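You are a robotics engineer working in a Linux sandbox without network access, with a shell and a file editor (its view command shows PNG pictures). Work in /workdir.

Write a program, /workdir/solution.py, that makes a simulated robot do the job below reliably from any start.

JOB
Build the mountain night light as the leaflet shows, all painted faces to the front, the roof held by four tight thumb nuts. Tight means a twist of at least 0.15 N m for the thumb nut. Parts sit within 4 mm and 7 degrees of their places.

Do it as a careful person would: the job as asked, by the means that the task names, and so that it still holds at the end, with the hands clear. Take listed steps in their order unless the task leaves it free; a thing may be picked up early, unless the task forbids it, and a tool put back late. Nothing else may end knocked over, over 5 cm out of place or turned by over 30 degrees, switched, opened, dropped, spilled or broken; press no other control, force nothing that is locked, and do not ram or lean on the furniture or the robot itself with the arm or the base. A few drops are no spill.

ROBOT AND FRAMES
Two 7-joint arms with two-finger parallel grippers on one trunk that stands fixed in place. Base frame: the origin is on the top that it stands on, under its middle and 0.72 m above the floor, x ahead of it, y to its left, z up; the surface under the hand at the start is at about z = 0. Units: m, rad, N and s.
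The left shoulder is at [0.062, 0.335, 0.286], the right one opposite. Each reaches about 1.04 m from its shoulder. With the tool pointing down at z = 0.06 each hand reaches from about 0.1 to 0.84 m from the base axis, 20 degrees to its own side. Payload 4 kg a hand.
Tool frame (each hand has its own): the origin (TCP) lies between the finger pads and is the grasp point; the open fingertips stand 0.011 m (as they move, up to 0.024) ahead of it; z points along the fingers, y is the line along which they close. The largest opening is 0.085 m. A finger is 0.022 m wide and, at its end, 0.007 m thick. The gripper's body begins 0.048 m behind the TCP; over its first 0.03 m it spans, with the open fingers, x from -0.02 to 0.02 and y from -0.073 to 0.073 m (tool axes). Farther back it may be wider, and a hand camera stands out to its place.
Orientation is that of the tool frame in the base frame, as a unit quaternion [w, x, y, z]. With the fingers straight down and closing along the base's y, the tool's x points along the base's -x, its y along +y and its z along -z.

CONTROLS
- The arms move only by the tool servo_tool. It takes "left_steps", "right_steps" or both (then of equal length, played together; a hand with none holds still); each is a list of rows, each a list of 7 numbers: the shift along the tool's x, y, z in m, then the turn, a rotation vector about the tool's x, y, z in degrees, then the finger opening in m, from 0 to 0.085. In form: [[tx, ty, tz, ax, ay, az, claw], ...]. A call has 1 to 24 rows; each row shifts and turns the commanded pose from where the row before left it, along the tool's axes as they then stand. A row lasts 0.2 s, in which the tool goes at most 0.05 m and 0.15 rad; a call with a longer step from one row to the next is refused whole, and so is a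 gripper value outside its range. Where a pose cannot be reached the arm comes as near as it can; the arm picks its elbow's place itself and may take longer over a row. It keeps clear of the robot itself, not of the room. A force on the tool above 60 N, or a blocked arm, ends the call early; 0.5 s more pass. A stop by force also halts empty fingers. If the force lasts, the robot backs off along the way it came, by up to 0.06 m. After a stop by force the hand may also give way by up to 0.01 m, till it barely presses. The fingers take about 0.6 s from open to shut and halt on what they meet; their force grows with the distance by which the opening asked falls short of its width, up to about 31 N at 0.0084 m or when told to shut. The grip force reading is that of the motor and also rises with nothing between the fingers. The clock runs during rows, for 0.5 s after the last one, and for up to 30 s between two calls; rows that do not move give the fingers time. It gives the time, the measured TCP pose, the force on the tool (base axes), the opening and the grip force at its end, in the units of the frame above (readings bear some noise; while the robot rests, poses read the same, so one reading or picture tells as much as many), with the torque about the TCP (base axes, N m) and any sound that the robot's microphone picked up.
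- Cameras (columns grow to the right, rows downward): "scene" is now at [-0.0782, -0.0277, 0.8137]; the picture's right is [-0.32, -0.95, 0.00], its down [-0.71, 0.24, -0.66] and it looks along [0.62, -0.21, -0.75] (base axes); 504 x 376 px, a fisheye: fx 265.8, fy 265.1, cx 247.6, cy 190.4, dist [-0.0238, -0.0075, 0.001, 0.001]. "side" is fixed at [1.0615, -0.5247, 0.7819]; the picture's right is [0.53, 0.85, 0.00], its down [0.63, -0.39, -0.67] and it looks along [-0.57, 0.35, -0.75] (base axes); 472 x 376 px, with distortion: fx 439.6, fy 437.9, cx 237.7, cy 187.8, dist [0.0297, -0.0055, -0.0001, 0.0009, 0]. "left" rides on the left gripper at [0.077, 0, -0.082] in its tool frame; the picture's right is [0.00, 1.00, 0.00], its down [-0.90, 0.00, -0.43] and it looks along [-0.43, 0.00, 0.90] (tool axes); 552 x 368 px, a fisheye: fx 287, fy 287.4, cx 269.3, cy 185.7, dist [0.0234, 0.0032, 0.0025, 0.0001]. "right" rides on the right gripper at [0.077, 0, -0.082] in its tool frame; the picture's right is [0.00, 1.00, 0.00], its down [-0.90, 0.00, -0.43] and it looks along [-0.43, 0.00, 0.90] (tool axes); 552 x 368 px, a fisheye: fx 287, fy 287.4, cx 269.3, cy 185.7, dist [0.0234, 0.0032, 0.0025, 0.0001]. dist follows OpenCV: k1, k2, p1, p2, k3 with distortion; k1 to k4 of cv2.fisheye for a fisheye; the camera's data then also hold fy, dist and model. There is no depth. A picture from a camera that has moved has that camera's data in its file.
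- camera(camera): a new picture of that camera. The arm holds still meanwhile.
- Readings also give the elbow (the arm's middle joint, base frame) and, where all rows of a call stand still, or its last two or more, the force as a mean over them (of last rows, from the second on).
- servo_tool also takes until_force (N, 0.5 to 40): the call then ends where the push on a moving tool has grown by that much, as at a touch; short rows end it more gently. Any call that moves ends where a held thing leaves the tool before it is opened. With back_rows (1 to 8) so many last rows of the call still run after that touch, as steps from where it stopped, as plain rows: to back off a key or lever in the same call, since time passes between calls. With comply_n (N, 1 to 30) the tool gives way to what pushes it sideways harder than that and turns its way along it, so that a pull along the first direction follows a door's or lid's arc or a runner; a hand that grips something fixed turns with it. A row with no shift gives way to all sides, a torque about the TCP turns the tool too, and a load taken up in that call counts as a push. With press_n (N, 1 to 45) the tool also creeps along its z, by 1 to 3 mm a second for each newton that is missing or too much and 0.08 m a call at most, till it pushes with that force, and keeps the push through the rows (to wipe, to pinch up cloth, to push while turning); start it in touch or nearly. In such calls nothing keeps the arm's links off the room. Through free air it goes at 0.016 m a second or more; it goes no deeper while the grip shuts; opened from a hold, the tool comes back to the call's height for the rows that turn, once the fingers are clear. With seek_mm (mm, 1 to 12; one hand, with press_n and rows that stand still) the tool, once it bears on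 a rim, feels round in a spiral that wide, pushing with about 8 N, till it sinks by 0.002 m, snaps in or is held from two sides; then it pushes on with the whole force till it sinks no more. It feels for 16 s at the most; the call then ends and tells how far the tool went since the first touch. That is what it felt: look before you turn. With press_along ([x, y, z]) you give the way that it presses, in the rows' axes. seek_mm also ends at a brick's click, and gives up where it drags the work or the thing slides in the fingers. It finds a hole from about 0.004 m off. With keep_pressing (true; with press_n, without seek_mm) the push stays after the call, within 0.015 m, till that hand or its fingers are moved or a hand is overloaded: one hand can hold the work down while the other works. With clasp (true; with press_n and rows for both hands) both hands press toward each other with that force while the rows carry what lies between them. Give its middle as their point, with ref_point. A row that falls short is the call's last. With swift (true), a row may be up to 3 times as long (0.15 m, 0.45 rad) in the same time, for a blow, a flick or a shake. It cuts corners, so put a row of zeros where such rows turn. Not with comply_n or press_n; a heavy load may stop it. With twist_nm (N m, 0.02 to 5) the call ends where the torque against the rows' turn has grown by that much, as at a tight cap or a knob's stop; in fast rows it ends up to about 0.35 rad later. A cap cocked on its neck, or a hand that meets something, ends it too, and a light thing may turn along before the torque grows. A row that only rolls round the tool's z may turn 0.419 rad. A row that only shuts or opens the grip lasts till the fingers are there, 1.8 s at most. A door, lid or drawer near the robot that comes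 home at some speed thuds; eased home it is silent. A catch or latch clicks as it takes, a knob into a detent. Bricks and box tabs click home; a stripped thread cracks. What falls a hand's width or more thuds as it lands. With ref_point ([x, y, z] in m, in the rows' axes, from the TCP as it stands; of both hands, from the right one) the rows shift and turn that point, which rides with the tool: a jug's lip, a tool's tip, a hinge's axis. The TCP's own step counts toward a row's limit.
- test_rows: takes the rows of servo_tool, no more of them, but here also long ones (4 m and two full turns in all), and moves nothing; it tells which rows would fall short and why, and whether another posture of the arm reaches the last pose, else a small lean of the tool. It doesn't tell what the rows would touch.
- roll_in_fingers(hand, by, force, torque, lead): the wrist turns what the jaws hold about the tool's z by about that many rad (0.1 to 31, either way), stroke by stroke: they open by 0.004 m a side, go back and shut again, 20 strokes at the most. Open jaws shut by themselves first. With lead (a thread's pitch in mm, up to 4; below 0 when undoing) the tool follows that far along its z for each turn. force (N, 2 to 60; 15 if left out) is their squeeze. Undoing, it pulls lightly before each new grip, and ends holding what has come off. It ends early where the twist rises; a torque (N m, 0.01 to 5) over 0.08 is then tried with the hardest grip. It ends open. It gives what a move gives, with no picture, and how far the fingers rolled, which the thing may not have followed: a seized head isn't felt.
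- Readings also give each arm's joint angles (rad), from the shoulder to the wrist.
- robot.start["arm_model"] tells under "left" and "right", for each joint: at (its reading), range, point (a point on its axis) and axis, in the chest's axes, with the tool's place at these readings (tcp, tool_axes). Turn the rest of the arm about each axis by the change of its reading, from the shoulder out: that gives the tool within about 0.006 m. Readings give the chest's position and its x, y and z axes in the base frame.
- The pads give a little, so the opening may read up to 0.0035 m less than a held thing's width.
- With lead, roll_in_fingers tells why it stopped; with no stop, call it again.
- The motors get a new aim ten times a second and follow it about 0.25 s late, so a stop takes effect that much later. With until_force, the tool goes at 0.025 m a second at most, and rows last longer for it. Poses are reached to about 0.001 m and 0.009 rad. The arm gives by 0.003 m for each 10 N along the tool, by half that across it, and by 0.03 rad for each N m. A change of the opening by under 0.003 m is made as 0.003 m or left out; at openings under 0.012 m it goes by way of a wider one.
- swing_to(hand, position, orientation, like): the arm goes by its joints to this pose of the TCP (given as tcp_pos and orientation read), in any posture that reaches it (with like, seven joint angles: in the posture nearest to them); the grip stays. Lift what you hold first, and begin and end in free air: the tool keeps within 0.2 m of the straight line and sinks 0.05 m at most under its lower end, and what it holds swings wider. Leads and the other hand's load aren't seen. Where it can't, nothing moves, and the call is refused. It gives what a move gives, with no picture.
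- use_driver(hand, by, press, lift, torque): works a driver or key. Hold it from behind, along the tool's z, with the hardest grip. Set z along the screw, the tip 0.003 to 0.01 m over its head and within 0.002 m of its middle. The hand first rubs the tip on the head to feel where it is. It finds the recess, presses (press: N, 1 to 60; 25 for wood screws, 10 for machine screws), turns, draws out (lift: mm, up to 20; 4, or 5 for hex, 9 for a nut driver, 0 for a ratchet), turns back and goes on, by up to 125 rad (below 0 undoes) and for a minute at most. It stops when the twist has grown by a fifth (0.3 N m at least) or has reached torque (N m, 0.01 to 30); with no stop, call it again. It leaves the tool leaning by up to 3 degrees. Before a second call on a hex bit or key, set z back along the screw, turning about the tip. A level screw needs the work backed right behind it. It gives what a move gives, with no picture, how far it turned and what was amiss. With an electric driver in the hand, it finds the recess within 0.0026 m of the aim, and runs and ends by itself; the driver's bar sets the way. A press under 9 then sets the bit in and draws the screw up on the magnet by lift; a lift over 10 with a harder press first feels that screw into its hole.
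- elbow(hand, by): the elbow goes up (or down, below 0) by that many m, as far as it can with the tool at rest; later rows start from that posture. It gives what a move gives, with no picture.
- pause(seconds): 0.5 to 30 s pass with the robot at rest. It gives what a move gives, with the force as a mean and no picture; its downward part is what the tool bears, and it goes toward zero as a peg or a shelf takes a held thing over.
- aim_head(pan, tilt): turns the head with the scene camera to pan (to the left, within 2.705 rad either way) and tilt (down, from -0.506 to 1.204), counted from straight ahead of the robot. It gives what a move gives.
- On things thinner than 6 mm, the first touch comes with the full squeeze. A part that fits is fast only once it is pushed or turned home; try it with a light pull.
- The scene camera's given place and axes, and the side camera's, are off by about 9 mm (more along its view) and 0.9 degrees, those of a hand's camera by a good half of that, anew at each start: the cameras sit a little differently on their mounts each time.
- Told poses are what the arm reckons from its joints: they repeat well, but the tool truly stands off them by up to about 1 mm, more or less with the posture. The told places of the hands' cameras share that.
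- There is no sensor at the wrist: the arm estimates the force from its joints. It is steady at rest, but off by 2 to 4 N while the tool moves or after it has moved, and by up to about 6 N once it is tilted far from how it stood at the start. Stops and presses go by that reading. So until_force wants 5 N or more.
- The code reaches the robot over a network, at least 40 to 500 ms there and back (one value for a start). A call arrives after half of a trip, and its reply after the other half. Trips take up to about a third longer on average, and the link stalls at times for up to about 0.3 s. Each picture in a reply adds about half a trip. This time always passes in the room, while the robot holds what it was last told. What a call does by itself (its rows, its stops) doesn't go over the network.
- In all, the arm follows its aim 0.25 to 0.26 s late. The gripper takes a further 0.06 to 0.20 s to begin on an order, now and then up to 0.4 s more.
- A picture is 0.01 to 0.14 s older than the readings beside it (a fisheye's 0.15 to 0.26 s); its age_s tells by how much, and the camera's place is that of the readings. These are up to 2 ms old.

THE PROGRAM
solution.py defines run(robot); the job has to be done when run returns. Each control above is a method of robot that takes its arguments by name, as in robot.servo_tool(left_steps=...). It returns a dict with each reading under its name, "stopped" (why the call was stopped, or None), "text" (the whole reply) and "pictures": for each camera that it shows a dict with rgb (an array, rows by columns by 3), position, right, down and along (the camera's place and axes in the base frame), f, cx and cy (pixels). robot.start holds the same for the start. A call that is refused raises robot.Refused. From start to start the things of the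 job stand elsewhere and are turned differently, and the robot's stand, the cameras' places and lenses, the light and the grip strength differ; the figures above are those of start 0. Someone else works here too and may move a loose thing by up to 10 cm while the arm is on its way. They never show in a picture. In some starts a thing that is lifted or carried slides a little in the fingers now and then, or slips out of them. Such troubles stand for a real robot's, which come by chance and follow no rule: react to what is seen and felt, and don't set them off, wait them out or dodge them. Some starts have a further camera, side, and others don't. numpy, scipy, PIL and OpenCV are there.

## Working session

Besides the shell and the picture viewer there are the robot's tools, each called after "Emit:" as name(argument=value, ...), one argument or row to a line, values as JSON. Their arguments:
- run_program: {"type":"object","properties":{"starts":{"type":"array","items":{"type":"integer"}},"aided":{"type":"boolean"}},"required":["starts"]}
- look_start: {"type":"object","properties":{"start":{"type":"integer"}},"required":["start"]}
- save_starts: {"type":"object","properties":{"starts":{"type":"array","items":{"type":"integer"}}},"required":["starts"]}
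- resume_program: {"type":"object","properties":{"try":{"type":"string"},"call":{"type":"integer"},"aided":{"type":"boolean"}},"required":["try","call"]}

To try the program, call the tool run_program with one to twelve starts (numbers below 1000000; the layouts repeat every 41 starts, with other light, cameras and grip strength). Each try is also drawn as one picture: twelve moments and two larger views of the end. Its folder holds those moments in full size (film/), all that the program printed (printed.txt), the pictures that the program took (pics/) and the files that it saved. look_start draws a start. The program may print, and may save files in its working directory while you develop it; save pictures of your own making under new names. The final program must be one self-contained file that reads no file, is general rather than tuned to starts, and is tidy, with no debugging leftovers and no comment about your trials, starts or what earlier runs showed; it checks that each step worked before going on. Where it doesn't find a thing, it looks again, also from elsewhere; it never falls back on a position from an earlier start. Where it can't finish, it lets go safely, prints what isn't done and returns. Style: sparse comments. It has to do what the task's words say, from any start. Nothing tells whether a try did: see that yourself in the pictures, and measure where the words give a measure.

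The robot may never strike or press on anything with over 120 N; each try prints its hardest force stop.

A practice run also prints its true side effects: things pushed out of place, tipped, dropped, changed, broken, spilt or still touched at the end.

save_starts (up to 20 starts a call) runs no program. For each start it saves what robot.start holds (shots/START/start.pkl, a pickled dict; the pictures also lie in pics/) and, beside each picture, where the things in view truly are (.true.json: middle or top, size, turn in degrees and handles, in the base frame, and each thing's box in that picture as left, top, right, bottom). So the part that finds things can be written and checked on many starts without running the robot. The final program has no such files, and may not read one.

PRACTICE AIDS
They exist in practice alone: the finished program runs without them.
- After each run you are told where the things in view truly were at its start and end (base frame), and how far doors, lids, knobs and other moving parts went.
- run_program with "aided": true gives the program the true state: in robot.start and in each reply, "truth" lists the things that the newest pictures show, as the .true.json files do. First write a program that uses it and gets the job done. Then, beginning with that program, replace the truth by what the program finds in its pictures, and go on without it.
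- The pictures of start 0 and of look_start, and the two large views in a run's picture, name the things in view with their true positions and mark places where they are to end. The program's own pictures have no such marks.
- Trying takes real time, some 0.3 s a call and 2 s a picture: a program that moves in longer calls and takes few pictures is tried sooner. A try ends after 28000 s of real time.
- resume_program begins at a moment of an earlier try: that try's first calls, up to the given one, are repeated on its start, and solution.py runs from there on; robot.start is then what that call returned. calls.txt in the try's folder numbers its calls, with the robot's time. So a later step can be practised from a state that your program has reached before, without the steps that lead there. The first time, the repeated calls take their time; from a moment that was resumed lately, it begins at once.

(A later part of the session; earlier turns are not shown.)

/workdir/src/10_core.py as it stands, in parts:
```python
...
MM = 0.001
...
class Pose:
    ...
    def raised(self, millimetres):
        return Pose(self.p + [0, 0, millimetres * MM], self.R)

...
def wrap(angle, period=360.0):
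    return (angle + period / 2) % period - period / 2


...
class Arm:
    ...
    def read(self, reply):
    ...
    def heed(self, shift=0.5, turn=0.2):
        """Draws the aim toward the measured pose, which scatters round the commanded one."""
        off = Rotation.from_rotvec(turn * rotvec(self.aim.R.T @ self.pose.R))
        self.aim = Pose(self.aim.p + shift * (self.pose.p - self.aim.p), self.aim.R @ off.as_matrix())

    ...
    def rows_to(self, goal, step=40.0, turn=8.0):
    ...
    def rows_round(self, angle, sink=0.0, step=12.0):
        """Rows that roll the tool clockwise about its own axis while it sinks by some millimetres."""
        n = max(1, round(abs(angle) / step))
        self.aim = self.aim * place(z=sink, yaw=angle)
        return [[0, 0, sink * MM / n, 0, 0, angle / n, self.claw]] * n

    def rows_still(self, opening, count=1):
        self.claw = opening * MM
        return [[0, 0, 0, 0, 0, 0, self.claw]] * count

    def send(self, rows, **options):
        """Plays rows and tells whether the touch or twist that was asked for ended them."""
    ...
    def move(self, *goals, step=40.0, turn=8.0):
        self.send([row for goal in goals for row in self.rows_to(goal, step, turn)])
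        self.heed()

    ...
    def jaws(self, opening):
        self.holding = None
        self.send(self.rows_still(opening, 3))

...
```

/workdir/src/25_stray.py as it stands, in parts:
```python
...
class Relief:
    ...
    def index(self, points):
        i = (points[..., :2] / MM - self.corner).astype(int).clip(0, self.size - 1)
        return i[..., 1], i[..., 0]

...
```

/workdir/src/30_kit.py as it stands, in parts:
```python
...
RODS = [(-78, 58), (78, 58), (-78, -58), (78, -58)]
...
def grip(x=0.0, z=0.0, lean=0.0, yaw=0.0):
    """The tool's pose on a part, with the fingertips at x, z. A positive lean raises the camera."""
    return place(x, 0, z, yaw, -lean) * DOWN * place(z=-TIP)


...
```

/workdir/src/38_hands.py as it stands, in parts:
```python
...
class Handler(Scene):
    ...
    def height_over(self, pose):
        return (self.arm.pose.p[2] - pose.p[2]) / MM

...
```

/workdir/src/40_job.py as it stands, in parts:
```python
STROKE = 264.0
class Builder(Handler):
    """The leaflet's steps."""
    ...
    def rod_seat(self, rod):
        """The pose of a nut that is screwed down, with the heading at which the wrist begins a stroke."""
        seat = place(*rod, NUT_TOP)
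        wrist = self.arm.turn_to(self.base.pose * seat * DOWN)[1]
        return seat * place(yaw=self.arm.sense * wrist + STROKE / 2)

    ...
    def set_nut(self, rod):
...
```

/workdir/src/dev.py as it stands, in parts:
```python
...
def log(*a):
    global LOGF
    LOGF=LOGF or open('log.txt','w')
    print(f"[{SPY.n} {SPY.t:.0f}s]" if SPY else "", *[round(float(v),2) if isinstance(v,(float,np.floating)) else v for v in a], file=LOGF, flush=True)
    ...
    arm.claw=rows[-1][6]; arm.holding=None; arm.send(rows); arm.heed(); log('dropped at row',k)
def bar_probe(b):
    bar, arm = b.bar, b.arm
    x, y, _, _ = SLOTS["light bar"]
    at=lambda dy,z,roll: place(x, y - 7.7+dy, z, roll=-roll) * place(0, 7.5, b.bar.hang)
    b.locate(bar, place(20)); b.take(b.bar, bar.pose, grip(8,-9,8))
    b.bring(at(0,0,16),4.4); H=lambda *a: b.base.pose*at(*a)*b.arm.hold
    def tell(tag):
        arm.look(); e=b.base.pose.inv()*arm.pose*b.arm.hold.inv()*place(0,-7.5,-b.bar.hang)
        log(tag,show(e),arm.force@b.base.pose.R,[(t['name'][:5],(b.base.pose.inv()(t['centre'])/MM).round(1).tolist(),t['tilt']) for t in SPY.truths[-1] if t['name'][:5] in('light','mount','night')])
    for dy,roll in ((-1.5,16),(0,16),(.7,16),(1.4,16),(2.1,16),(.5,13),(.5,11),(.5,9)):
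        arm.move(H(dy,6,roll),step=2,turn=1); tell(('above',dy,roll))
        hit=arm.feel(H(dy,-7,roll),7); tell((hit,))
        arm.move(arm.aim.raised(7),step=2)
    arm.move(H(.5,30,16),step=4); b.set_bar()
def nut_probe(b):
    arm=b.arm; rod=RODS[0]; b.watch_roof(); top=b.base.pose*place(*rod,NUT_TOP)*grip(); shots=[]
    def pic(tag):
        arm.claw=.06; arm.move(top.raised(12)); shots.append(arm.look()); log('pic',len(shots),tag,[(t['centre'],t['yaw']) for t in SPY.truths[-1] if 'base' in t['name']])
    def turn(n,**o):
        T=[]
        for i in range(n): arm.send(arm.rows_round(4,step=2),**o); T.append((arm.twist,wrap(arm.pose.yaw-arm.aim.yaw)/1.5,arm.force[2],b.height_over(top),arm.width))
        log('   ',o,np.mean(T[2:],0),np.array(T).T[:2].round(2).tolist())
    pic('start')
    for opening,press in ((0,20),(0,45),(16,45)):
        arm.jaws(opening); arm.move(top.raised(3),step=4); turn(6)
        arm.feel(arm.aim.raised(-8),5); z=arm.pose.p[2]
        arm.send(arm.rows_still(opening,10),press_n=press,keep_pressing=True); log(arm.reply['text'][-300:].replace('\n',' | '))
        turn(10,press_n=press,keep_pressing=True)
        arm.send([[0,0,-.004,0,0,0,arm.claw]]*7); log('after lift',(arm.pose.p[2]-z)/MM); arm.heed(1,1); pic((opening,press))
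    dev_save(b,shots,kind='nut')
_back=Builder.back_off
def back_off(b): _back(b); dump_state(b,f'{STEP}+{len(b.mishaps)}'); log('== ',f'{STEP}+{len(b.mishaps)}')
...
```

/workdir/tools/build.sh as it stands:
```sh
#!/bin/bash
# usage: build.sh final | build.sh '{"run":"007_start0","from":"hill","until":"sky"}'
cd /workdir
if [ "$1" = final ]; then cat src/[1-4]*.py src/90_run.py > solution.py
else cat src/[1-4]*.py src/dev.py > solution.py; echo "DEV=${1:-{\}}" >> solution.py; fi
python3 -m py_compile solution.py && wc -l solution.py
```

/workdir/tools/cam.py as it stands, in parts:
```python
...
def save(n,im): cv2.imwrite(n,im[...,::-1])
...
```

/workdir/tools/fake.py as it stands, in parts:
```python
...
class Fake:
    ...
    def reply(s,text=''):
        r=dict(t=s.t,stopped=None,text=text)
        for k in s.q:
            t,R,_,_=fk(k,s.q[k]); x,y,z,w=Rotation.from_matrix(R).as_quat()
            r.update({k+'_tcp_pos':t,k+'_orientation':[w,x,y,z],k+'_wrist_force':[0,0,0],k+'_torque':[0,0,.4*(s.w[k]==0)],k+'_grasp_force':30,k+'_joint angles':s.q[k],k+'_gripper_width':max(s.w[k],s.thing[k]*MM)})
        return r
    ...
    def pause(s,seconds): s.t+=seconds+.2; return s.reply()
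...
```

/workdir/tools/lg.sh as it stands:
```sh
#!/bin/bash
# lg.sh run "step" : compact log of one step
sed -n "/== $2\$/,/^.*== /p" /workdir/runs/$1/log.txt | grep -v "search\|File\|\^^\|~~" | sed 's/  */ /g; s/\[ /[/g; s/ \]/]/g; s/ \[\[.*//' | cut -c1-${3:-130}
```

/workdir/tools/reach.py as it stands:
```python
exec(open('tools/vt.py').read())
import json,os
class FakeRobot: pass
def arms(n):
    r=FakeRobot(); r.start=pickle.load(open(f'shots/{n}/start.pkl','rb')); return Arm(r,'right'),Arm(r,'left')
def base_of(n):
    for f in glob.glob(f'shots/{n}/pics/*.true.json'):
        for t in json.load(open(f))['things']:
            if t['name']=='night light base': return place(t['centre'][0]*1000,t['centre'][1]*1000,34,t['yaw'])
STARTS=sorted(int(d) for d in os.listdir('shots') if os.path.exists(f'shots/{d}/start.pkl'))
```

```bash
cd /workdir && tools/lg.sh 019_start4 "nut 1" 260; tools/lg.sh 019_start4 "tightening nut 1" 260; cat tools/fake.py | head -80
```

```text
[274 425s] == nut 1
[277 427s] refit base [0.65 -0.75 -0.01 -0.24] 1.0 274
[280 430s] refit nut [0.11 -0.99 -0.04 0.] 1.0 48
[280 430s] chose [-0. -3.38 13.56 90. -8. 180.] 0.0
[285 439s] gripped [0.33 0.28 0.01 -0.1 -0.05 0.11] 22.4 21.5 [-1.7 -0.7 2.9]
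[290 452s] entry (0, 0) 5 [-0.65 0.64 5.57] [-0.3 2.5 1.2]
[291 454s] == tightening nut 1
[291 454s] == tightening nut 1
[293 461s] stroke [-2.1 1.4 -1.13] [-7.1 2. 2.5] 0.24 -0.06 22.7 22.5
[295 472s] stroke [-2.25 2.41 -1.23] [-4.9 3. 3.2] 0.24 -0.06 22.7 21.6
[297 484s] stroke [-1.79 1.58 0.07] [-5.9 0.9 0.1] 0.13 -0.17 22.4 21.7
[299 495s] stroke [-1.39 1.57 -0.33] [-4.3 2.3 1.9] 0.01 -0.07 22.7 21.4
[301 507s] stroke [-2.27 1.91 -0.43] [-4.5 1.8 1.6] 0.12 -0.34 22.7 21.3
[303 518s] stroke [-2.25 2.41 0.17] [-6.6 2.5 1.1] 0.14 -0.06 22.4 21.7
[305 530s] stroke [-3.36 2.16 -0.63] [-6.7 2.7 1.6] 0.39 -0.17 22.7 21.8
[307 541s] stroke [-3. 3.35 0.87] [-7.9 4.3 2.] 0.24 0.04 22.7 21.7
[309 551s] TROUBLE stopped in row 16 (right hand): the held thing left the tool; the commanded pose is now the measured one
[312 554s] == tightening nut 1+1
"""kinematics-only dry run: python3 tools/fake.py [starts]"""
exec(open('tools/reach.py').read()); exec(open('tools/kin.py').read())
def log(*a):
    if a[0]=='TROUBLE': print(*a)
LIM=np.array(M['left']['range'])
class Fake:
    class Refused(Exception): pass
    def __init__(s,n):
        s.start=pickle.load(open(f'shots/{n}/start.pkl','rb')); s.B=base_of(n); s.t=0; s.step=''; s.notes={}; s.thing=dict(left=0,right=0)
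        s.q={k:np.array(s.start[k+'_joint angles']) for k in ('left','right')}; s.cmd={k:Pose(*fk(k,s.q[k])[:2]) for k in s.q}; s.w={k:.085 for k in s.q}
        for k in s.q: s.cmd[k].R=Rotation.from_matrix(s.cmd[k].R).as_matrix()
        s.start.update(s.reply())
    def note(s,k,v): s.notes[k]=max(s.notes.get(k,(-1e9,)),(round(v),s.step))
    def ik(s,k):
        q=s.q[k]
        for _ in range(12):
            t,R,J,P=fk(k,q); e=np.r_[s.cmd[k].p-t,rotvec(s.cmd[k].R@R.T)]
            if abs(e).max()<3e-4: break
            free=np.ones(7)
            for _ in range(2):
                Jf=J*free; d=Jf.T@np.linalg.solve(Jf@Jf.T+1e-4*np.eye(6),e); free=free*((q+d>=LIM[:,0])&(q+d<=LIM[:,1]))
            q=np.clip(q+d,*LIM.T)
        s.note('jump',np.degrees(abs(q-s.q[k]).max())); s.q[k]=q
        s.note('swivel',abs(swivel(k,q))); s.note('j6',np.degrees(abs(q[5]))); s.note('-j6',-np.degrees(abs(q[5]))); s.note('-j2',-np.degrees(q[1]))
        if q[1]<0: s.notes.setdefault('flip',(k,s.step))
        return abs(e).max()>3e-3
    def reply(s,text=''):
        r=dict(t=s.t,stopped=None,text=text)
        for k in s.q:
            t,R,_,_=fk(k,s.q[k]); x,y,z,w=Rotation.from_matrix(R).as_quat()
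            r.update({k+'_tcp_pos':t,k+'_orientation':[w,x,y,z],k+'_wrist_force':[0,0,0],k+'_torque':[0,0,.4*(s.w[k]==0)],k+'_grasp_force':30,k+'_joint angles':s.q[k],k+'_gripper_width':max(s.w[k],s.thing[k]*MM)})
        return r
    def servo_tool(s,**o):
        bad=False; s.t+=.7
        for k in s.q:
            rows=o.get(k+'_steps',[]); assert len(rows)<=24
            for r in rows:
                assert np.linalg.norm(r[:3])<=.05 and np.linalg.norm(r[3:6])<=(24 if r[3]==r[4]==0 else 8.59) and 0<=r[6]<=.085,r
                s.cmd[k]=s.cmd[k]*nudge([*np.array(r[:3])/MM,*r[3:6]]); s.w[k]=r[6]; bad|=s.ik(k); s.t+=.2
        if s.step==os.environ.get('STEP'): k=[k for k in s.q if k+'_steps' in o][0]; print(k,len(o[k+'_steps']),show(s.cmd[k]).round(),np.degrees(s.q[k]).round(),round(swivel(k,s.q[k])),'BAD'*int(bad))
        if bad: s.notes.setdefault('SHORT',[]).append(s.step)
        return s.reply('out of reach' if bad else '')
    def pause(s,seconds): s.t+=seconds+.2; return s.reply()
    def swing_to(s,hand,like,**k): s.q[hand]=np.array(like); s.notes.setdefault('unflip',[]).append(s.step); return s.reply()
    def elbow(s,hand,by):
        for _ in range(100):
            q=s.q[hand]; n=np.linalg.svd(fk(hand,q)[2])[2][-1]*.04; a=abs(swivel(hand,q))
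            if a<8: break
            s.q[hand]=np.clip(q+n if abs(swivel(hand,q+n))<a else q-n,*LIM.T); s.ik(hand)
        return s.reply()
class Dummy: share=1.0; expected=np.array([500])
def look(arm): arm.read(arm.robot.pause(seconds=.5)); return Dummy()
Arm.look=look
def Fit(shots,model,guess,*a,**k): d=Dummy(); d.pose=guess; return d
def fit_in_hand(part,hold,*a,**k): return hold
SPOT={'panel rack':[(-240,-6.7)],'figure rack':[(2,-127)],'light bar':[(0,115)],'pillar':[(x,-57) for x in (150,198,246,294)],'roof':[(220,57)],'nut':[(117,-102),(190,-120),(246,-120),(320,-126)]}
def search(b,t,*a): t.spots=[(b.base.pose*place(*p)).at_height(t.top*MM) for p in SPOT[t.name]]
Builder.search=search
Builder.refit=lambda *a:True
Builder.dev_save=lambda *a,**k:None
Builder.dev_taken=lambda b: INSPECT and b.arm.part in b.sheets and b.inspect()
_grasp=Arm.grasp
def grasp(a,w,*r): a.robot.thing[a.side]=w; _grasp(a,w,*r)
Arm.grasp=grasp
def lower(b,home,rim,rest): b.arm.feel(home.raised(rest),5); return True
Builder.lower=lower
INSPECT=os.environ.get('INSPECT')
def dry(n):
    global candidates,calibrate
    r=Fake(n); candidates=lambda *a,**k:[(1,r.B)]; calibrate=lambda *a:(Pose(),r.B,0); b=Builder(r)
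    for name,step,*a in b.steps():
        r.step=name
        try:
            if name.startswith('tight') and not name.endswith(('1','4')): b.arm.move(b.arm.aim.raised(35)); continue
            b.attempt(step,*a)
        except Trouble as e: r.notes['TROUBLE']=(name,str(e)); break
    print(n,round(r.B.yaw),b.arm.side,round(r.t),r.notes,flush=True)
if __name__=='__main__':
    for n in map(int,sys.argv[1:]): dry(n)
```

```bash
cd /workdir && python3 -c "
from PIL import Image
ims=[Image.open(f'runs/020_start4/pics/{n}_right.png').convert('RGB') for n in (421,446,471)]
W=Image.new('RGB',(1500,500))
for i,im in enumerate(ims): W.paste(im.crop((225,175,325,275)).resize((500,500),Image.BICUBIC),(i*500,0))
W.save('/tmp/a.png')
"; grep -o "thumb nut[^)]*)" runs/020_start4/trace.txt | tail -12; cat runs/020_start4/printed.txt | tail -40 | cut -c1-300
```

```text
GAVE UP nut 2 stopped in row 2 (right hand): the held thing left the tool; the commanded pose is now the measured one
```

View /tmp/a.png

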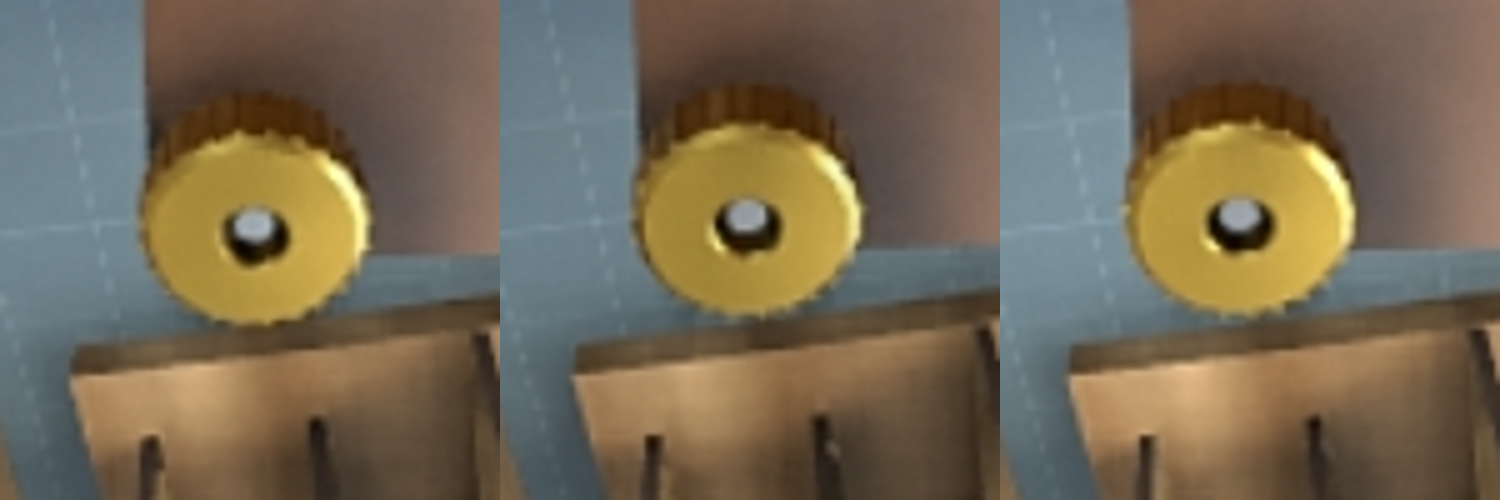

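```bash
cd /workdir && grep -v truth runs/020_start4/trace.txt | awk '$1>=408 && $1<=424' | sed 's/servo_tool//; s/right_//g' | cut -c1-330
```

```text
408 682.5  {'steps': 2} [0.4093, -0.0767, 0.1804] [-1.3, -0.9, 2.5] [0.22, -0.28, 0.16] 0.0 16.5 [0.752, 0.424, 0.182, 1.758, -0.094, 0.969, -0.97] None ["right joints allow a turn about the tool's z of: [3.142, -5.236]"]
409 683.5  {'steps': 2} [0.4094, -0.0766, 0.1804] [-1.2, -2.0, 1.3] [0.4, -0.29, 0.16] 0.0 16.5 [0.763, 0.424, 0.197, 1.758, -0.101, 0.969, -1.031] None ["right joints allow a turn about the tool's z of: [2.967, -5.236]"]
410 685.6  {'steps': 8, 'until_force': 5} [0.4094, -0.0766, 0.1771] [-3.3, -0.7, 0.8] [0.2, -0.37, 0.14] 0.0 16.1 [0.763, 0.429, 0.195, 1.763, -0.103, 0.96, -1.03] stopped in row 8 (right hand): the force on the tool changed by as much as was asked; the commanded pose now lies on the row's line, as far along as the tool got ["ri
411 688.2  {'steps': 10, 'press_n': 45, 'keep_pressing': True} [0.4095, -0.0746, 0.1771] [-13.3, -3.4, 44.7] [-0.18, -0.17, 0.09] 0.0 11.8 [0.763, 0.428, 0.194, 1.768, -0.105, 0.948, -1.03] None ["right joints allow a turn about the tool's z of: [2.967, -5.236]"]
412 689.3  {'steps': 2, 'press_n': 45, 'keep_pressing': True} [0.4102, -0.0745, 0.1773] [-9.9, -2.8, 42.9] [-0.37, -0.03, 0.37] 0.0 12.1 [0.773, 0.429, 0.209, 1.766, -0.113, 0.949, -1.084] None ["right joints allow a turn about the tool's z of: [2.967, -5.236]"]
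413 690.2  {'steps': 2, 'press_n': 45, 'keep_pressing': True} [0.4106, -0.0736, 0.1773] [-10.2, -4.7, 43.6] [-0.07, -0.06, 0.41] 0.0 12.3 [0.789, 0.429, 0.229, 1.766, -0.12, 0.949, -1.147] None ["right joints allow a turn about the tool's z of: [2.793, -5.411]"]
414 691.2  {'steps': 2, 'press_n': 45, 'keep_pressing': True} [0.411, -0.0746, 0.177] [-8.8, -3.7, 43.9] [-0.09, -0.11, 0.33] 0.0 16.8 [0.799, 0.426, 0.246, 1.773, -0.131, 0.941, -1.206] None ["right joints allow a turn about the tool's z of: [2.793, -5.411]"]
415 692.1  {'steps': 2, 'press_n': 45, 'keep_pressing': True} [0.4115, -0.0745, 0.177] [-8.8, -4.6, 42.3] [0.15, -0.04, 0.33] 0.0 13.1 [0.815, 0.431, 0.265, 1.77, -0.138, 0.946, -1.269] None ["right joints allow a turn about the tool's z of: [2.793, -5.585]"]
416 693.1  {'steps': 2, 'press_n': 45, 'keep_pressing': True} [0.412, -0.0744, 0.177] [-8.6, -5.1, 45.8] [0.06, -0.34, 0.51] 0.0 12.0 [0.824, 0.431, 0.283, 1.772, -0.15, 0.944, -1.326] None ["right joints allow a turn about the tool's z of: [2.618, -5.585]"]
417 694.0  {'steps': 2, 'press_n': 45, 'keep_pressing': True} [0.4124, -0.0747, 0.177] [-7.7, -5.4, 42.2] [0.16, -0.18, 0.46] 0.0 12.7 [0.84, 0.433, 0.304, 1.77, -0.157, 0.948, -1.393] None ["right joints allow a turn about the tool's z of: [2.618, -5.585]"]
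418 695.0  {'steps': 2, 'press_n': 45, 'keep_pressing': True} [0.4129, -0.0746, 0.177] [-7.9, -3.0, 46.3] [-0.17, -0.35, 0.52] 0.0 12.4 [0.848, 0.433, 0.318, 1.773, -0.169, 0.942, -1.443] None ["right joints allow a turn about the tool's z of: [2.443, -5.76]"]
419 696.0  {'steps': 2, 'press_n': 45, 'keep_pressing': True} [0.4132, -0.0742, 0.177] [-5.9, -2.7, 46.4] [-0.07, 0.04, 0.48] 0.0 13.2 [0.867, 0.435, 0.34, 1.773, -0.175, 0.942, -1.513] None ["right joints allow a turn about the tool's z of: [2.443, -5.76]"]
420 696.9  {'steps': 2, 'press_n': 45, 'keep_pressing': True} [0.4137, -0.0747, 0.1769] [-6.5, -4.3, 46.6] [0.01, -0.32, 0.31] 0.0 12.0 [0.873, 0.438, 0.356, 1.77, -0.187, 0.951, -1.566] None ["right joints allow a turn about the tool's z of: [2.443, -5.934]"]
421 697.9  {'steps': 2, 'press_n': 45, 'keep_pressing': True} [0.414, -0.0747, 0.1769] [-4.2, -3.7, 42.2] [-0.04, -0.37, 0.44] 0.0 11.7 [0.888, 0.442, 0.375, 1.768, -0.195, 0.955, -1.628] None ["right joints allow a turn about the tool's z of: [2.269, -5.934]"]
422 699.8  {'steps': 7} [0.4096, -0.0771, 0.1823] [-2.1, -0.7, 2.9] [0.26, -0.45, 0.2] 0.0 16.2 [0.892, 0.429, 0.377, 1.765, -0.19, 0.979, -1.642] None ["right joints allow a turn about the tool's z of: [2.269, -5.934]"]
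423 702.2  {'steps': 9} [0.4098, -0.0763, 0.1899] [-1.1, -1.7, 2.2] [0.39, -0.13, 0.31] 0.0608 0.1 [0.7, 0.412, 0.105, 1.737, -0.047, 0.997, -0.663] None ["right joints allow a turn about the tool's z of: [3.491, -4.887]"]
424 703.2 pause {'seconds': 0.5} [0.4098, -0.0764, 0.1896] [-1.7, -1.8, 2.6] [0.42, -0.21, 0.32] 0.0608 0.1 [0.7, 0.414, 0.105, 1.738, -0.049, 0.995, -0.665] None []
```

```bash
cd /workdir
python3 - <<'E'
import re
s=open('src/dev.py').read()
a=s.index('def bar_probe'); b=s.index('_back=Builder.back_off')
s=s[:a]+'''def nut_probe(b):
    arm=b.arm; rod=RODS[1]; b.set_nut(rod); top=b.base.pose*b.rod_seat(rod)*grip()
    tell=lambda tag: log(tag,(arm.pose.p-top.p)/MM,arm.force,arm.twist,wrap(arm.pose.yaw-arm.aim.yaw)/1.5,arm.width,[l for l in arm.reply['text'].split('\\n') if not l.startswith(('left','right','chest','head pan','t:'))])
    arm.move(arm.aim.raised(20),top.raised(10),step=10); arm.jaws(0); h=6.2
    for i in range(3):
        arm.move(top.raised(h+2)); tell('over')
        arm.send(arm.rows_still(0,2)+arm.rows_round(STROKE),press_n=15); tell('turned'); h=b.height_over(top)
        arm.read(arm.robot.pause(seconds=.5)); tell('paused')
        arm.heed(1,0); arm.send(arm.rows_to(arm.aim.raised(3))); tell('3 up')
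        arm.send(arm.rows_to(arm.aim.raised(12))); tell('15 up'); arm.heed(1,0)
        arm.send(arm.rows_round(-STROKE)); arm.heed()
'''+s[b:]
open('src/dev.py','w').write(s)
E
tools/build.sh '{"run":"019_start4","from":"nut 2","alone":"nut_probe"}'
```

```text
1596 solution.py
```

Emit:
resume_program(
  try="019_start4",
  call=365,
  aided=true,
)

```text
start 4: the program ran to its end; ended at 746 s after 62 calls; force stops 0; side effects: none; picture: runs/021_start4/film.png
truly, at the start (base frame, m): night light base middle [0.469, -0.137, 0.079], turned 3.0 degrees; title plate middle [0.236, -0.27, 0.022], turned 3.0 degrees; tent figure middle [0.476, -0.264, 0.029], turned 3.0 degrees; pine figure middle [0.418, -0.267, 0.035], turned 3.0 degrees; cabin figure middle [0.536, -0.26, 0.03], turned 3.0 degrees; forest panel middle [0.234, -0.234, 0.037], turned 3.0 degrees; hill panel middle [0.232, -0.197, 0.042], turned 3.0 degrees; mountain panel middle [0.23, -0.16, 0.054], turned 3.0 degrees; sky panel middle [0.228, -0.123, 0.063], turned 3.0 degrees; side screen middle [0.225, -0.084, 0.063], turned 3.0 degrees; side screen middle [0.223, -0.045, 0.063], turned 3.0 degrees; light bar middle [0.462, -0.022, 0.021], turned 3.0 degrees; night light roof middle [0.685, -0.067, 0.034], turned 3.0 degrees; corner pillar middle [0.622, -0.185, 0.058], turned 3.0 degrees; corner pillar middle [0.67, -0.182, 0.058], turned 3.0 degrees; corner pillar middle [0.718, -0.179, 0.058], turned 3.0 degrees
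truly, at the end (base frame, m): night light base middle [0.482, -0.139, 0.079], turned -6.0 degrees; title plate middle [0.237, -0.271, 0.022], turned 3.0 degrees; tent figure middle [0.477, -0.264, 0.029], turned 3.0 degrees; pine figure middle [0.419, -0.267, 0.035], turned 3.0 degrees; cabin figure middle [0.537, -0.26, 0.03], turned 3.0 degrees; forest panel middle [0.235, -0.234, 0.037], turned 3.0 degrees; hill panel middle [0.232, -0.197, 0.042], turned 3.0 degrees; mountain panel middle [0.484, -0.117, 0.068], turned -5.0 degrees; sky panel middle [0.228, -0.123, 0.063], turned 3.0 degrees; side screen middle [0.226, -0.084, 0.063], turned 3.0 degrees; side screen middle [0.224, -0.045, 0.063], turned 3.0 degrees; light bar middle [0.486, -0.099, 0.035], turned -6.0 degrees; night light roof middle [0.482, -0.14, 0.148], turned -6.0 degrees; corner pillar middle [0.554, -0.205, 0.084], turned -3.0 degrees; corner pillar middle [0.41, -0.074, 0.084], turned -6.0 degrees; corner pillar middle [0.565, -0.089, 0.084], turned -4.0 degrees
```

```bash
cd /workdir && cat runs/021_start4/log.txt | cut -c1-300
```

```text
[368 640s]   refit base [-3.37 -4.16 -0.08  1.61] 0.32 261
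[371 642s]   refit base [ 0.5  -0.56 -0.22 -1.31] 0.98 261
[374 644s]   refit base [ 0.13 -0.07 -0.15 -0.01] 0.97 260
[377 648s]   refit nut [ 0.45 -1.16 -0.04  0.  ] 0.98 48
[377 648s]   chose [  0.    0.   12.8   0.    0.  180. ] 0.0
[382 655s]   gripped [ 0.49 -0.25  0.2  -0.18 -0.23 -0.11] 22.7 22.3 [-2.1 -0.6  2.1]
[386 666s]   entry (0, 0) 5 [ 0.67  0.33 21.07] [-2.5 -2.1  1.8]
[388 671s]   entry (0, 0) 8 [-0.97 -0.42 11.07] [-2.3 -0.4  2.2]
[391 674s]   entry (0, 0) 5 [ 0.21 -0.11 11.07] [-1.5 -1.1  2.8]
[394 678s]   entry (-0.6, 0) 5 [-0.6  -0.08 10.97] [-2.1 -0.7  2.8]
[397 682s]   entry (0.6, 0) 5 [ 0.39  0.1  10.87] [-1.8 -1.5  3. ]
[400 685s]   entry (0, 0.6) 5 [ 0.37  0.3  10.97] [-2.5 -0.4  1.4]
[403 689s]   entry (0, -0.6) 5 [-0.27 -0.36 10.87] [-2.1  0.   2.6]
[406 693s]   entry (-0.6, 0.6) 5 [0.23 0.79 5.67] [-2.4  0.9  2.2]
[410 698s] over [-0.64 -0.31  7.97] [-1.4  0.5  1.8] 0.26 0.04 0.0 []
[411 706s] turned [0.06 0.69 4.97] [-4.4 -1.3 13.6] 0.17 0.28 0.0 []
[412 707s] paused [0.26 0.69 4.97] [-5.4 -0.5 14.6] 0.18 0.01 0.0 []
[413 708s] 3 up [-0.04  0.39  4.97] [-2.8 -0.6 10. ] 0.12 -0.05 0.0 []
[414 709s] 15 up [-0.14 -0.21 11.07] [-2.3  0.3  0.9] -0.08 -0.15 0.0 []
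[416 715s] over [-0.44 -0.11  7.17] [-2.8 -0.9  3.7] 0.46 -0.02 0.0 []
[417 722s] turned [ 0.96 -0.01  4.17] [-6.2 -2.3 16.3] 0.07 0.02 0.0 []
[418 724s] paused [ 1.06 -0.11  4.17] [-5.5 -2.  15.8] 0.07 0.02 0.0 []
[419 724s] 3 up [ 1.06 -0.01  4.17] [-2.4 -1.  10.5] 0.07 0.02 0.0 []
[420 725s] 15 up [0.06 0.19 9.07] [-1.6 -1.7 -0.2] 0.07 0.02 0.0 []
[422 731s] over [0.36 0.39 6.47] [-2.8 -1.   2.1] 0.25 -0.02 0.0 []
[423 738s] turned [1.26 0.49 3.17] [-3.6 -1.6 15.7] 0.39 -0.03 0.0 []
[424 740s] paused [1.36 0.49 3.17] [-2.9 -1.3 15.7] 0.39 -0.14 0.0 []
[425 740s] 3 up [1.26 0.39 3.17] [-1.  -1.2 10. ] 0.37 -0.14 0.0 []
[426 741s] 15 up [-0.04 -0.61  9.37] [-1.4  1.1  1.3] 0.21 -0.14 0.0 []
```

```bash
cd /workdir && grep -n "" runs/019_start9/log.txt | sed -n '/light bar$/,$p' | cut -c1-220 | tail -22; cat tools/runs.py
```

```text
110:[244 374s]   search light bar 11.98 [211.28  57.04  11.98   0.19   0.     0.  ] 0.46 [145   2   0   0   0   0] [209  30  20  20  20  20]
111:[244 374s]   search light bar 11.98 [230.14  57.11  11.98  -0.     0.     0.  ] 0.56 [147   0   0   0   0   0] [171  20  20  20  20  10]
112:[244 374s]   search light bar 11.98 [ 0.71 48.07 11.98  0.22  0.    0.  ] 0.42 [128   5  13   9  15   9] [280  30  30  30  30  30]
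113:[244 374s]   search light bar -12.02 [226.83  70.32 -12.02  -0.28   0.     0.  ] 0.5 [151   3   1   0   0   4] [206  30  20  20  20  20]
114:[244 374s]   search light bar -12.02 [165.64 239.36 -12.02   8.73   0.     0.  ] 0.47 [244   0   0   0   0   2] [344  40  40  40  32  30]
115:[244 374s]   search light bar -12.02 [157.84 238.14 -12.02   8.74   0.     0.  ] 0.47 [250   1   1   1   1   0] [351  40  40  40  40  30]
116:[256 396s]   search light bar -0.02 [ 0.07 44.89 -0.02 -0.01  0.    0.  ] 0.39 [130   2   4   6  10   6] [266  30  30  30  30  23]
117:[256 396s]   search light bar -0.02 [225.03  57.56  -0.02  -0.15   0.     0.  ] 0.49 [132   2   2   3   2   1] [188  20  20  20  20  20]
118:[256 396s]   search light bar -0.02 [212.8   57.63  -0.02  -0.23   0.     0.  ] 0.5 [133   3   2   1   2   2] [188  20  20  20  20  20]
119:[256 396s]   search light bar -8.02 [ 0.44 44.57 -8.02 -0.31  0.    0.  ] 0.42 [140   4   8   5  10   9] [270  30  30  30  30  27]
120:[256 396s]   search light bar -8.02 [-19.29  44.98  -8.02  -0.31   0.     0.  ] 0.42 [133  14  10  12   9   2] [282  30  30  30  30  30]
121:[256 396s]   search light bar -8.02 [216.92  57.48  -8.02  -0.7    0.     0.  ] 0.44 [118   3   2   1   1   1] [188  20  20  20  20  20]
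122:[256 396s]   search light bar 11.98 [-0.24 45.52 11.98  0.16  0.    0.  ] 0.42 [129   8   7   8  10   8] [261  30  30  30  30  20]
123:[256 396s]   search light bar 11.98 [-17.85  45.43  11.98   0.29   0.     0.  ] 0.36 [116   3   8  10  10   6] [277  30  30  30  30  30]
124:[256 396s]   search light bar 11.98 [16.34 45.53 11.98 -0.01  0.    0.  ] 0.37 [106   8  10   7   6   1] [245  30  30  30  20  20]
125:[256 396s]   search light bar -12.02 [ -1.42  44.78 -12.02  -0.16   0.     0.  ] 0.42 [151   3   9   9   3   4] [273  30  30  30  30  30]
126:[256 396s]   search light bar -12.02 [-20.36  44.9  -12.02   0.03   0.     0.  ] 0.42 [147   6  11  14   4   0] [282  30  30  30  30  30]
127:[256 396s]   search light bar -12.02 [218.05  57.47 -12.02  -0.73   0.     0.  ] 0.46 [116   6   2   2   2   4] [188  20  20  20  20  20]
128:[256 396s] TROUBLE the light bar is not in sight
129:[259 409s] ==  light bar+3
130:[259 409s] GAVE UP the light bar is not in sight
131:[261 415s] real 724.64
exec(open('tools/vt.py').read())
import json
def shot_of(run,n,side,mount,opening):
    j=json.load(open(f'runs/{run}/pics/{n:03d}_{side}.json')); j['rgb']=cv2.imread(f'runs/{run}/pics/{n:03d}_{side}.png')[...,::-1]
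    told=Pose(j['position'],Rotation.from_matrix(np.array([j['right'],j['down'],j['along']]).T).as_matrix())
    return Shot(j,mount,told*Pose(LENS.p,Rotation.from_matrix(LENS.R).as_matrix()).inv(),opening)
def mount_of(run,side):
    d,arms,n=pickle.load(open(sorted(glob.glob(f'runs/{run}/state_nut_1.pkl')+glob.glob(f'runs/{run}/state_pine.pkl'))[0],'rb'))
    for a in arms.values():
        if a['side']==side: return Pose(a['mount']['d']['p'],a['mount']['d']['R'])
import re,ast
class Run:
    """looks: list of dict(call,pic,side,step,width,truth,tcp)"""
    def __init__(s,name):
        s.name=name; d=f'runs/{name}'
        pics=[(int(f.split('/')[-1].split('_')[0]),f.split('_')[-1][:-4]) for f in glob.glob(d+'/pics/*.png')]
        pics=sorted(p for p in pics if p[0]>0)
        steps=[(int(m[1]),m[2]) for m in re.finditer(r'\[(\d+) \d+s\] == (.*)',open(d+'/log.txt').read())]
        s.looks=[]; last=None
        for l in open(d+'/trace.txt'):
            if l.startswith('    truth'): s.looks[-1]['truth']=ast.literal_eval(l[10:]); continue
            w=l.split()
            if w[2]=='camera':
                n=int(w[0]); s.looks.append(dict(call=n,t=float(w[1]),step=([''] +[b for a,b in steps if a<n])[-1],truth=[],**last))
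            else:
                m=re.search(r'\} (\[.*?\]) \[.*?\] \[.*?\] ([\d.]+) ',l)
                if m: last=dict(tcp=np.array(ast.literal_eval(m[1])),width=float(m[2])*1000)
        for k,p in zip(s.looks[::-1],pics[::-1]): k['pic'],k['side']=p
        s.side=s.looks[-1]['side']
        s.mount=s.state(steps[-1][1])[1]
    def state(s,step):
        d,arms,n=pickle.load(open(f'runs/{s.name}/state_{step.replace(" ","_")}.pkl','rb'))
        P=lambda r: r and Pose(r['d']['p'],r['d']['R'])
        return {k:P(t['d']['pose']) for k,t in d['things'].items()},P(arms['arm']['mount'])
    def shot(s,k):
        sh=shot_of(s.name,k['pic'],k['side'],s.mount,k['width']); sh.tool=Pose(k['tcp'],sh.tool.R); sh.blockers=sh.fingers(); return sh
    def of(s,step): return [k for k in s.looks if k['step']==step]
def insp(f):
    d=pickle.load(open(f,'rb')); shots=[]
    for k in d['shots']:
        R=k['told'][1]; s=Shot(dict(rgb=k['rgb'],position=k['told'][0],right=R[:,0],down=R[:,1],along=R[:,2],f=k['focal'][0],fy=k['focal'][1],cx=k['centre'][0],cy=k['centre'][1],dist=k['dist']),Pose(),Pose(*k['tool']),k['opening'])
        s.carrier=k['carrier'] and Pose(*k['carrier']); shots.append(s)
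    return d['step'],Pose(*d['hold']),shots
def drop(f):
    d=pickle.load(open(f,'rb')); shots=[]
    for k in d['shots']:
        R=k['told'][1]; shots.append(Shot(dict(rgb=k['rgb'],position=k['told'][0],right=R[:,0],down=R[:,1],along=R[:,2],f=k['focal'][0],fy=k['focal'][1],cx=k['centre'][0],cy=k['centre'][1],dist=k['dist']),Pose(*d['mount']),Pose(*k['tool']),k['opening']))
    d['shots']=shots; d['source']=Pose(*d['source']); d['base']=Pose(*d['things']['base'][0])
    d['truth']=list({(t['name'],tuple(t['centre'])):t for T in d['truth'] for t in T or []}.values())
    return d
```

```bash
cd /workdir && sed -n '/== light bar$/,/light bar+1/p' runs/019_start9/log.txt | cut -c1-260 | tail -14; cat tools/vt.py; cat tools/stray.py
```

```text
[133 225s] ('above', 2.1, 16) [ -0.3   34.47   6.74  -0.25   0.17 -15.94] [-0.03 -1.4   1.4 ] [('night', [-0.1, -0.9, 45.0], 0), ('mount', [-1.0, 21.3, 34.0], 0), ('light', [-1.7, 45.5, 18.0], 16), ('night', [219.4, 57.9, -0.0], 0)]
[136 228s] (True,) [ -0.47  34.85   5.09   0.03  -0.14 -15.85] [-0.52 -2.36  2.  ] [('night', [-0.1, -0.9, 45.0], 0), ('mount', [-1.0, 21.3, 34.0], 0), ('light', [-1.7, 45.5, 17.0], 15), ('night', [219.4, 57.9, -0.0], 0)]
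[140 233s] ('above', 0.5, 13) [  0.18  32.91   6.44   0.09  -0.13 -13.08] [ 0.17 -2.43  0.9 ] [('night', [-0.1, -0.9, 45.0], 0), ('mount', [-1.0, 21.3, 34.0], 0), ('light', [-0.9, 43.4, 18.0], 13), ('night', [219.4, 57.9, -0.0], 0)]
[143 237s] (True,) [  1.34  32.83   0.91   0.3   -0.09 -13.32] [ 2.27 -2.62  2.7 ] [('night', [-0.1, -0.9, 45.0], 0), ('mount', [-1.0, 21.3, 34.0], 0), ('light', [0.1, 43.3, 13.0], 13), ('night', [219.4, 57.9, -0.0], 0)]
[147 241s] ('above', 0.5, 11) [  0.18  33.34   5.79   0.1   -0.09 -11.11] [ 0.75 -2.68 -0.8 ] [('night', [-0.1, -0.9, 45.0], 0), ('mount', [-1.0, 21.3, 34.0], 0), ('light', [-0.9, 43.4, 18.0], 11), ('night', [219.4, 57.9, -0.0], 0)]
[150 245s] (True,) [  0.17  33.29   1.79   0.3    0.28 -10.98] [ 2.23 -4.03  2.  ] [('night', [-0.1, -0.9, 45.0], 0), ('mount', [-1.0, 21.3, 35.0], 1), ('light', [-0.9, 43.4, 14.0], 11), ('night', [219.4, 57.9, -0.0], 0)]
[154 249s] ('above', 0.5, 9) [-0.41 33.09  5.24  0.13 -0.06 -8.91] [ 1.13 -0.81  0.  ] [('night', [-0.1, -0.9, 45.0], 0), ('mount', [-1.0, 21.3, 34.0], 0), ('light', [-2.0, 42.5, 18.0], 9), ('night', [219.4, 57.9, -0.0], 0)]
[157 253s] (True,) [ 0.38 33.46  2.03  0.21  0.08 -9.26] [ 3.09 -1.29  2.5 ] [('night', [-0.1, -0.9, 45.0], 0), ('mount', [-1.0, 21.3, 35.0], 1), ('light', [-1.0, 42.4, 15.0], 9), ('night', [219.4, 57.9, -0.0], 0)]
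[162 259s]   refit base [ 0.46 -0.1   0.13 -0.07] 0.96 503
[166 263s]   refit base [-0.36  0.21  0.28  0.03] 0.97 295
[169 272s]   entry (0, 0) 5 [ 0.7  -0.12  1.35] [-0.1 -3.9  2.2]
[175 280s]   bar [-0.24  0.09  7.65  0.01  0.63  0.  ] 0.33
[175 280s] TROUBLE it did not drop into its pocket
[178 284s] ==  light bar+1
import sys,pickle,time,glob; sys.path.insert(0,'tools')
import cam
from cam import sheet,save,grid
import numpy as np
np.set_printoptions(suppress=True,precision=2,linewidth=170)
for f in sorted(glob.glob('src/[1-4]*.py')): exec(compile(open(f).read(),f,'exec'))
def show(p): return np.r_[p.p*1000,Rotation.from_matrix(p.R).as_euler('ZYX',degrees=True)].round(2)
def draw(shot,model=None,pose=None,fit=None,s=2,blockers=(),box=None):
    im=cv2.resize(shot.rgb.astype(np.uint8),None,fx=s,fy=s,interpolation=cv2.INTER_CUBIC)
    def dot(uv,c):
        for u in uv:
            u=(u+.5)*s-.5
            if abs(u).max()<1e4: cv2.circle(im,(int(round(u[0]*16)),int(round(u[1]*16))),10,c,-1,cv2.LINE_AA,4)
    if model is not None:
        for e in model:
            w=pose(e.points); ok=shot.sees(w,blockers); dot(shot.project(w[ok]),(0,255,0)); dot(shot.project(w[~ok]),(0,0,255))
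    if fit is not None:
        for m in fit.matches:
            if m.shot is shot: dot(m.uv,(255,0,0))
    if box: im=im[box[1]*s:box[3]*s,box[0]*s:box[2]*s]
    return im
def flat(shot,pose,xr,yr,res=0.3,step=10):
    X,Y=np.meshgrid(np.arange(xr[0],xr[1],res),np.arange(yr[1],yr[0],-res))
    uv=shot.project(pose(np.dstack([X,Y,0*X])*MM)).astype(np.float32)
    im=cv2.remap(shot.rgb.astype(np.uint8),uv[...,0],uv[...,1],cv2.INTER_CUBIC)
    return grid(im,np.array(xr)*MM,np.array(yr)*MM,res*MM,step*MM) if step else im
exec(open('tools/runs.py').read())
ims=[];L=[]
for c in sys.argv[1:]:
    r,n=c.split('/'); d=drop(f'runs/016_start{r}/drop_{int(n):04d}.pkl'); t=time.time(); shots=d['shots']; step=d['step']
    rel=Relief(d['source'].p,300); rims=[]
    for k,(a,b) in (('base',(90,70)),('panel rack',(65.3,128)),('figure rack',(82,14))):
        if d['things'][k][0] is None: continue
        P=Pose(*d['things'][k][0]); rel.add_box(Box(P,(-a,-b,-20),(a,b,0))); rims+=[P(rectangle(ANY,0,0,z,2*a,2*b,margin=0).points) for z in (0,8-P.p[2]/MM)]
        for nm in d['things'][k][1]:
            if nm in SHEETS and nm!=step: S=SHEETS[nm]; rel.add_box(Box(P*(S.slot if k=='base' else S.stall),*S.box))
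    rel.add_floor(shots,(.1,.03),8.); wide=rel.widened(2)
    cloud=edge_cloud(shots,d['source'].p,150); cloud=cloud[wide.under(cloud)>1.8]
    if step in SHEETS: model,thick=SHEETS[step].model,4
    elif step=='light bar': model,thick=[rectangle(ANY,0,0,0,90,26)],0
    else: model,thick=[rectangle(ANY,0,0,0,17,100)],0
    t1=time.time(); W=(-.15,-.3); part=Part(1,1,1,1); part.outline,part.rim=model,thick
    part.tints=[(0,0)]*2 if step=='light bar' else [W,{'title plate':(0,0),'pine':(.33,-.72),'tent':(-.42,-.56),'cabin':(-.9,-.22),'forest':(.3,-.27),'hill':(.45,-.05),'mountain':(-.2,.5),'sky':(.15,.07)}.get(step,W)]
    st=Search(shots,part).standing(d['source']); print('   stall',round(st[0],2),show(d['source'].inv()*st[1])[5]-90,[round(Search([x],part).standing(d['source'])[0],2) for x in shots],np.array([unit(d['source'].inv()(x.eye.p))[1] for x in shots])); Q=Search(shots,part,rel); Q.ignore(np.vstack(rims)); sc,P=Q.best(*Q.guesses(cloud,np.exp(-np.linalg.norm((cloud-d['source'].p)[:,:2],axis=1)/.05),60000))
    key=step.split()[0].replace('left','screen').replace('light','light bar'); pts=np.concatenate([e.points for e in model]); mid=P((pts.max(0)+pts.min(0))/2)
    T=min([t for t in d['truth'] if key in t['name']],key=lambda t:np.linalg.norm(np.array(t['centre'])-d['source'].p)-t['tilt'])
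    print(c,step,len(cloud),round(t1-t),round(time.time()-t1),round(sc,2),'err',((mid-T['centre'])/MM).round(1),'tilt',round(np.degrees(np.arccos(P.R[2,1]))),T['tilt'],'yaw',round(P.yaw),T['yaw'],flush=True)
    for s in (shots[1],shots[3]):
        u,v=s.project(mid).astype(int).clip(75,[477,293]); ims.append(draw(s,model,P,box=(u-75,v-75,u+75,v+75))); L.append(c)
sheet(ims,6,'view/a.png',labels=L,s=.85)
```

```bash
cd /workdir && grep -A1 -E "^17[0-9] " runs/019_start9/trace.txt | grep -oE "^17[0-9] .{150}|\('(night light base|light bar)[^)]*\)"; cat > /tmp/t.py <<'E'
exec(open('tools/vt.py').read())
import re
d='runs/019_start9'
cams=[int(l.split()[0]) for l in open(d+'/trace.txt') if not l.startswith(' ') and l.split()[2]=='camera']
pics=sorted(f for f in glob.glob(d+'/pics/*.png') if not '/000' in f)
m=dict(zip(cams[::-1],pics[::-1])); print(m[175])
a=cv2.imread(m[175]); cv2.imwrite('/tmp/a.png',cv2.resize(a,None,fx=2,fy=2,interpolation=cv2.INTER_CUBIC))
E
python3 /tmp/t.py
```

```text
170 273.8 servo_tool {'right_steps': 3} [0.4968, -0.0821, 0.0724] [0.5, -2.1, 2.1] [0.4, 0.22, -0.11] 0.0192 0.0 [0.756, 0.75, 0.086, 1.627, 0.344, 0.833,
171 275.7 servo_tool {'right_steps': 6} [0.4944, -0.0778, 0.0883] [-0.4, -2.0, 1.0] [0.32, 0.07, -0.27] 0.0192 0.2 [0.763, 0.724, 0.08, 1.613, 0.337, 0.87
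172 277.1 servo_tool {'right_steps': 4} [0.483, -0.0597, 0.1546] [0.9, -0.9, 1.0] [0.15, 0.13, -0.22] 0.0192 0.0 [0.794, 0.632, 0.065, 1.532, 0.312, 1.051
173 278.8 servo_tool {'right_steps': 5} [0.456, -0.0979, 0.2166] [1.6, -0.9, -0.3] [0.2, 0.42, -0.19] 0.0192 0.1 [0.496, 0.442, -0.047, 1.593, 0.026, 1.11
174 279.9 pause {'seconds': 0.5} [0.4564, -0.0979, 0.2162] [1.5, -0.6, -0.4] [0.19, 0.37, -0.21] 0.0192 0.0 [0.496, 0.442, -0.047, 1.593, 0.024, 1.11, -0.
('night light base', [0.497, -0.136, 0.079], 6.0, 0)
('light bar', [0.492, -0.093, 0.043], 6.0, 15)
176 281.8 servo_tool {'left_steps': 1} [0.3801, 0.5605, 0.3999] [1.4, 0.1, 0.0] [0.15, 0.09, -0.04] 0.0853 0.1 [-0.098, 0.213, 0.696, 1.361, -0.138, 1.618
177 283.1 servo_tool {'right_steps': 3} [0.4561, -0.0983, 0.2468] [0.9, 0.0, -0.2] [-0.1, 0.24, -0.17] 0.0192 0.1 [0.494, 0.412, -0.049, 1.536, 0.023, 1.1
178 284.0 elbow {'hand': 'right', 'by': 0.2} [0.4563, -0.0983, 0.2466] [0.9, 0.0, -0.2] [-0.1, 0.23, -0.17] 0.0192 0.0 [0.494, 0.412, -0.049, 1.536, 0.023
179 285.1 servo_tool {'right_steps': 2} [0.4295, -0.0272, 0.2223] [0.8, -1.0, 0.5] [0.34, 0.0, -0.19] 0.0192 0.0 [0.641, 0.476, -0.07, 1.517, 0.037, 1.154
runs/019_start9/pics/204_right.png
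```

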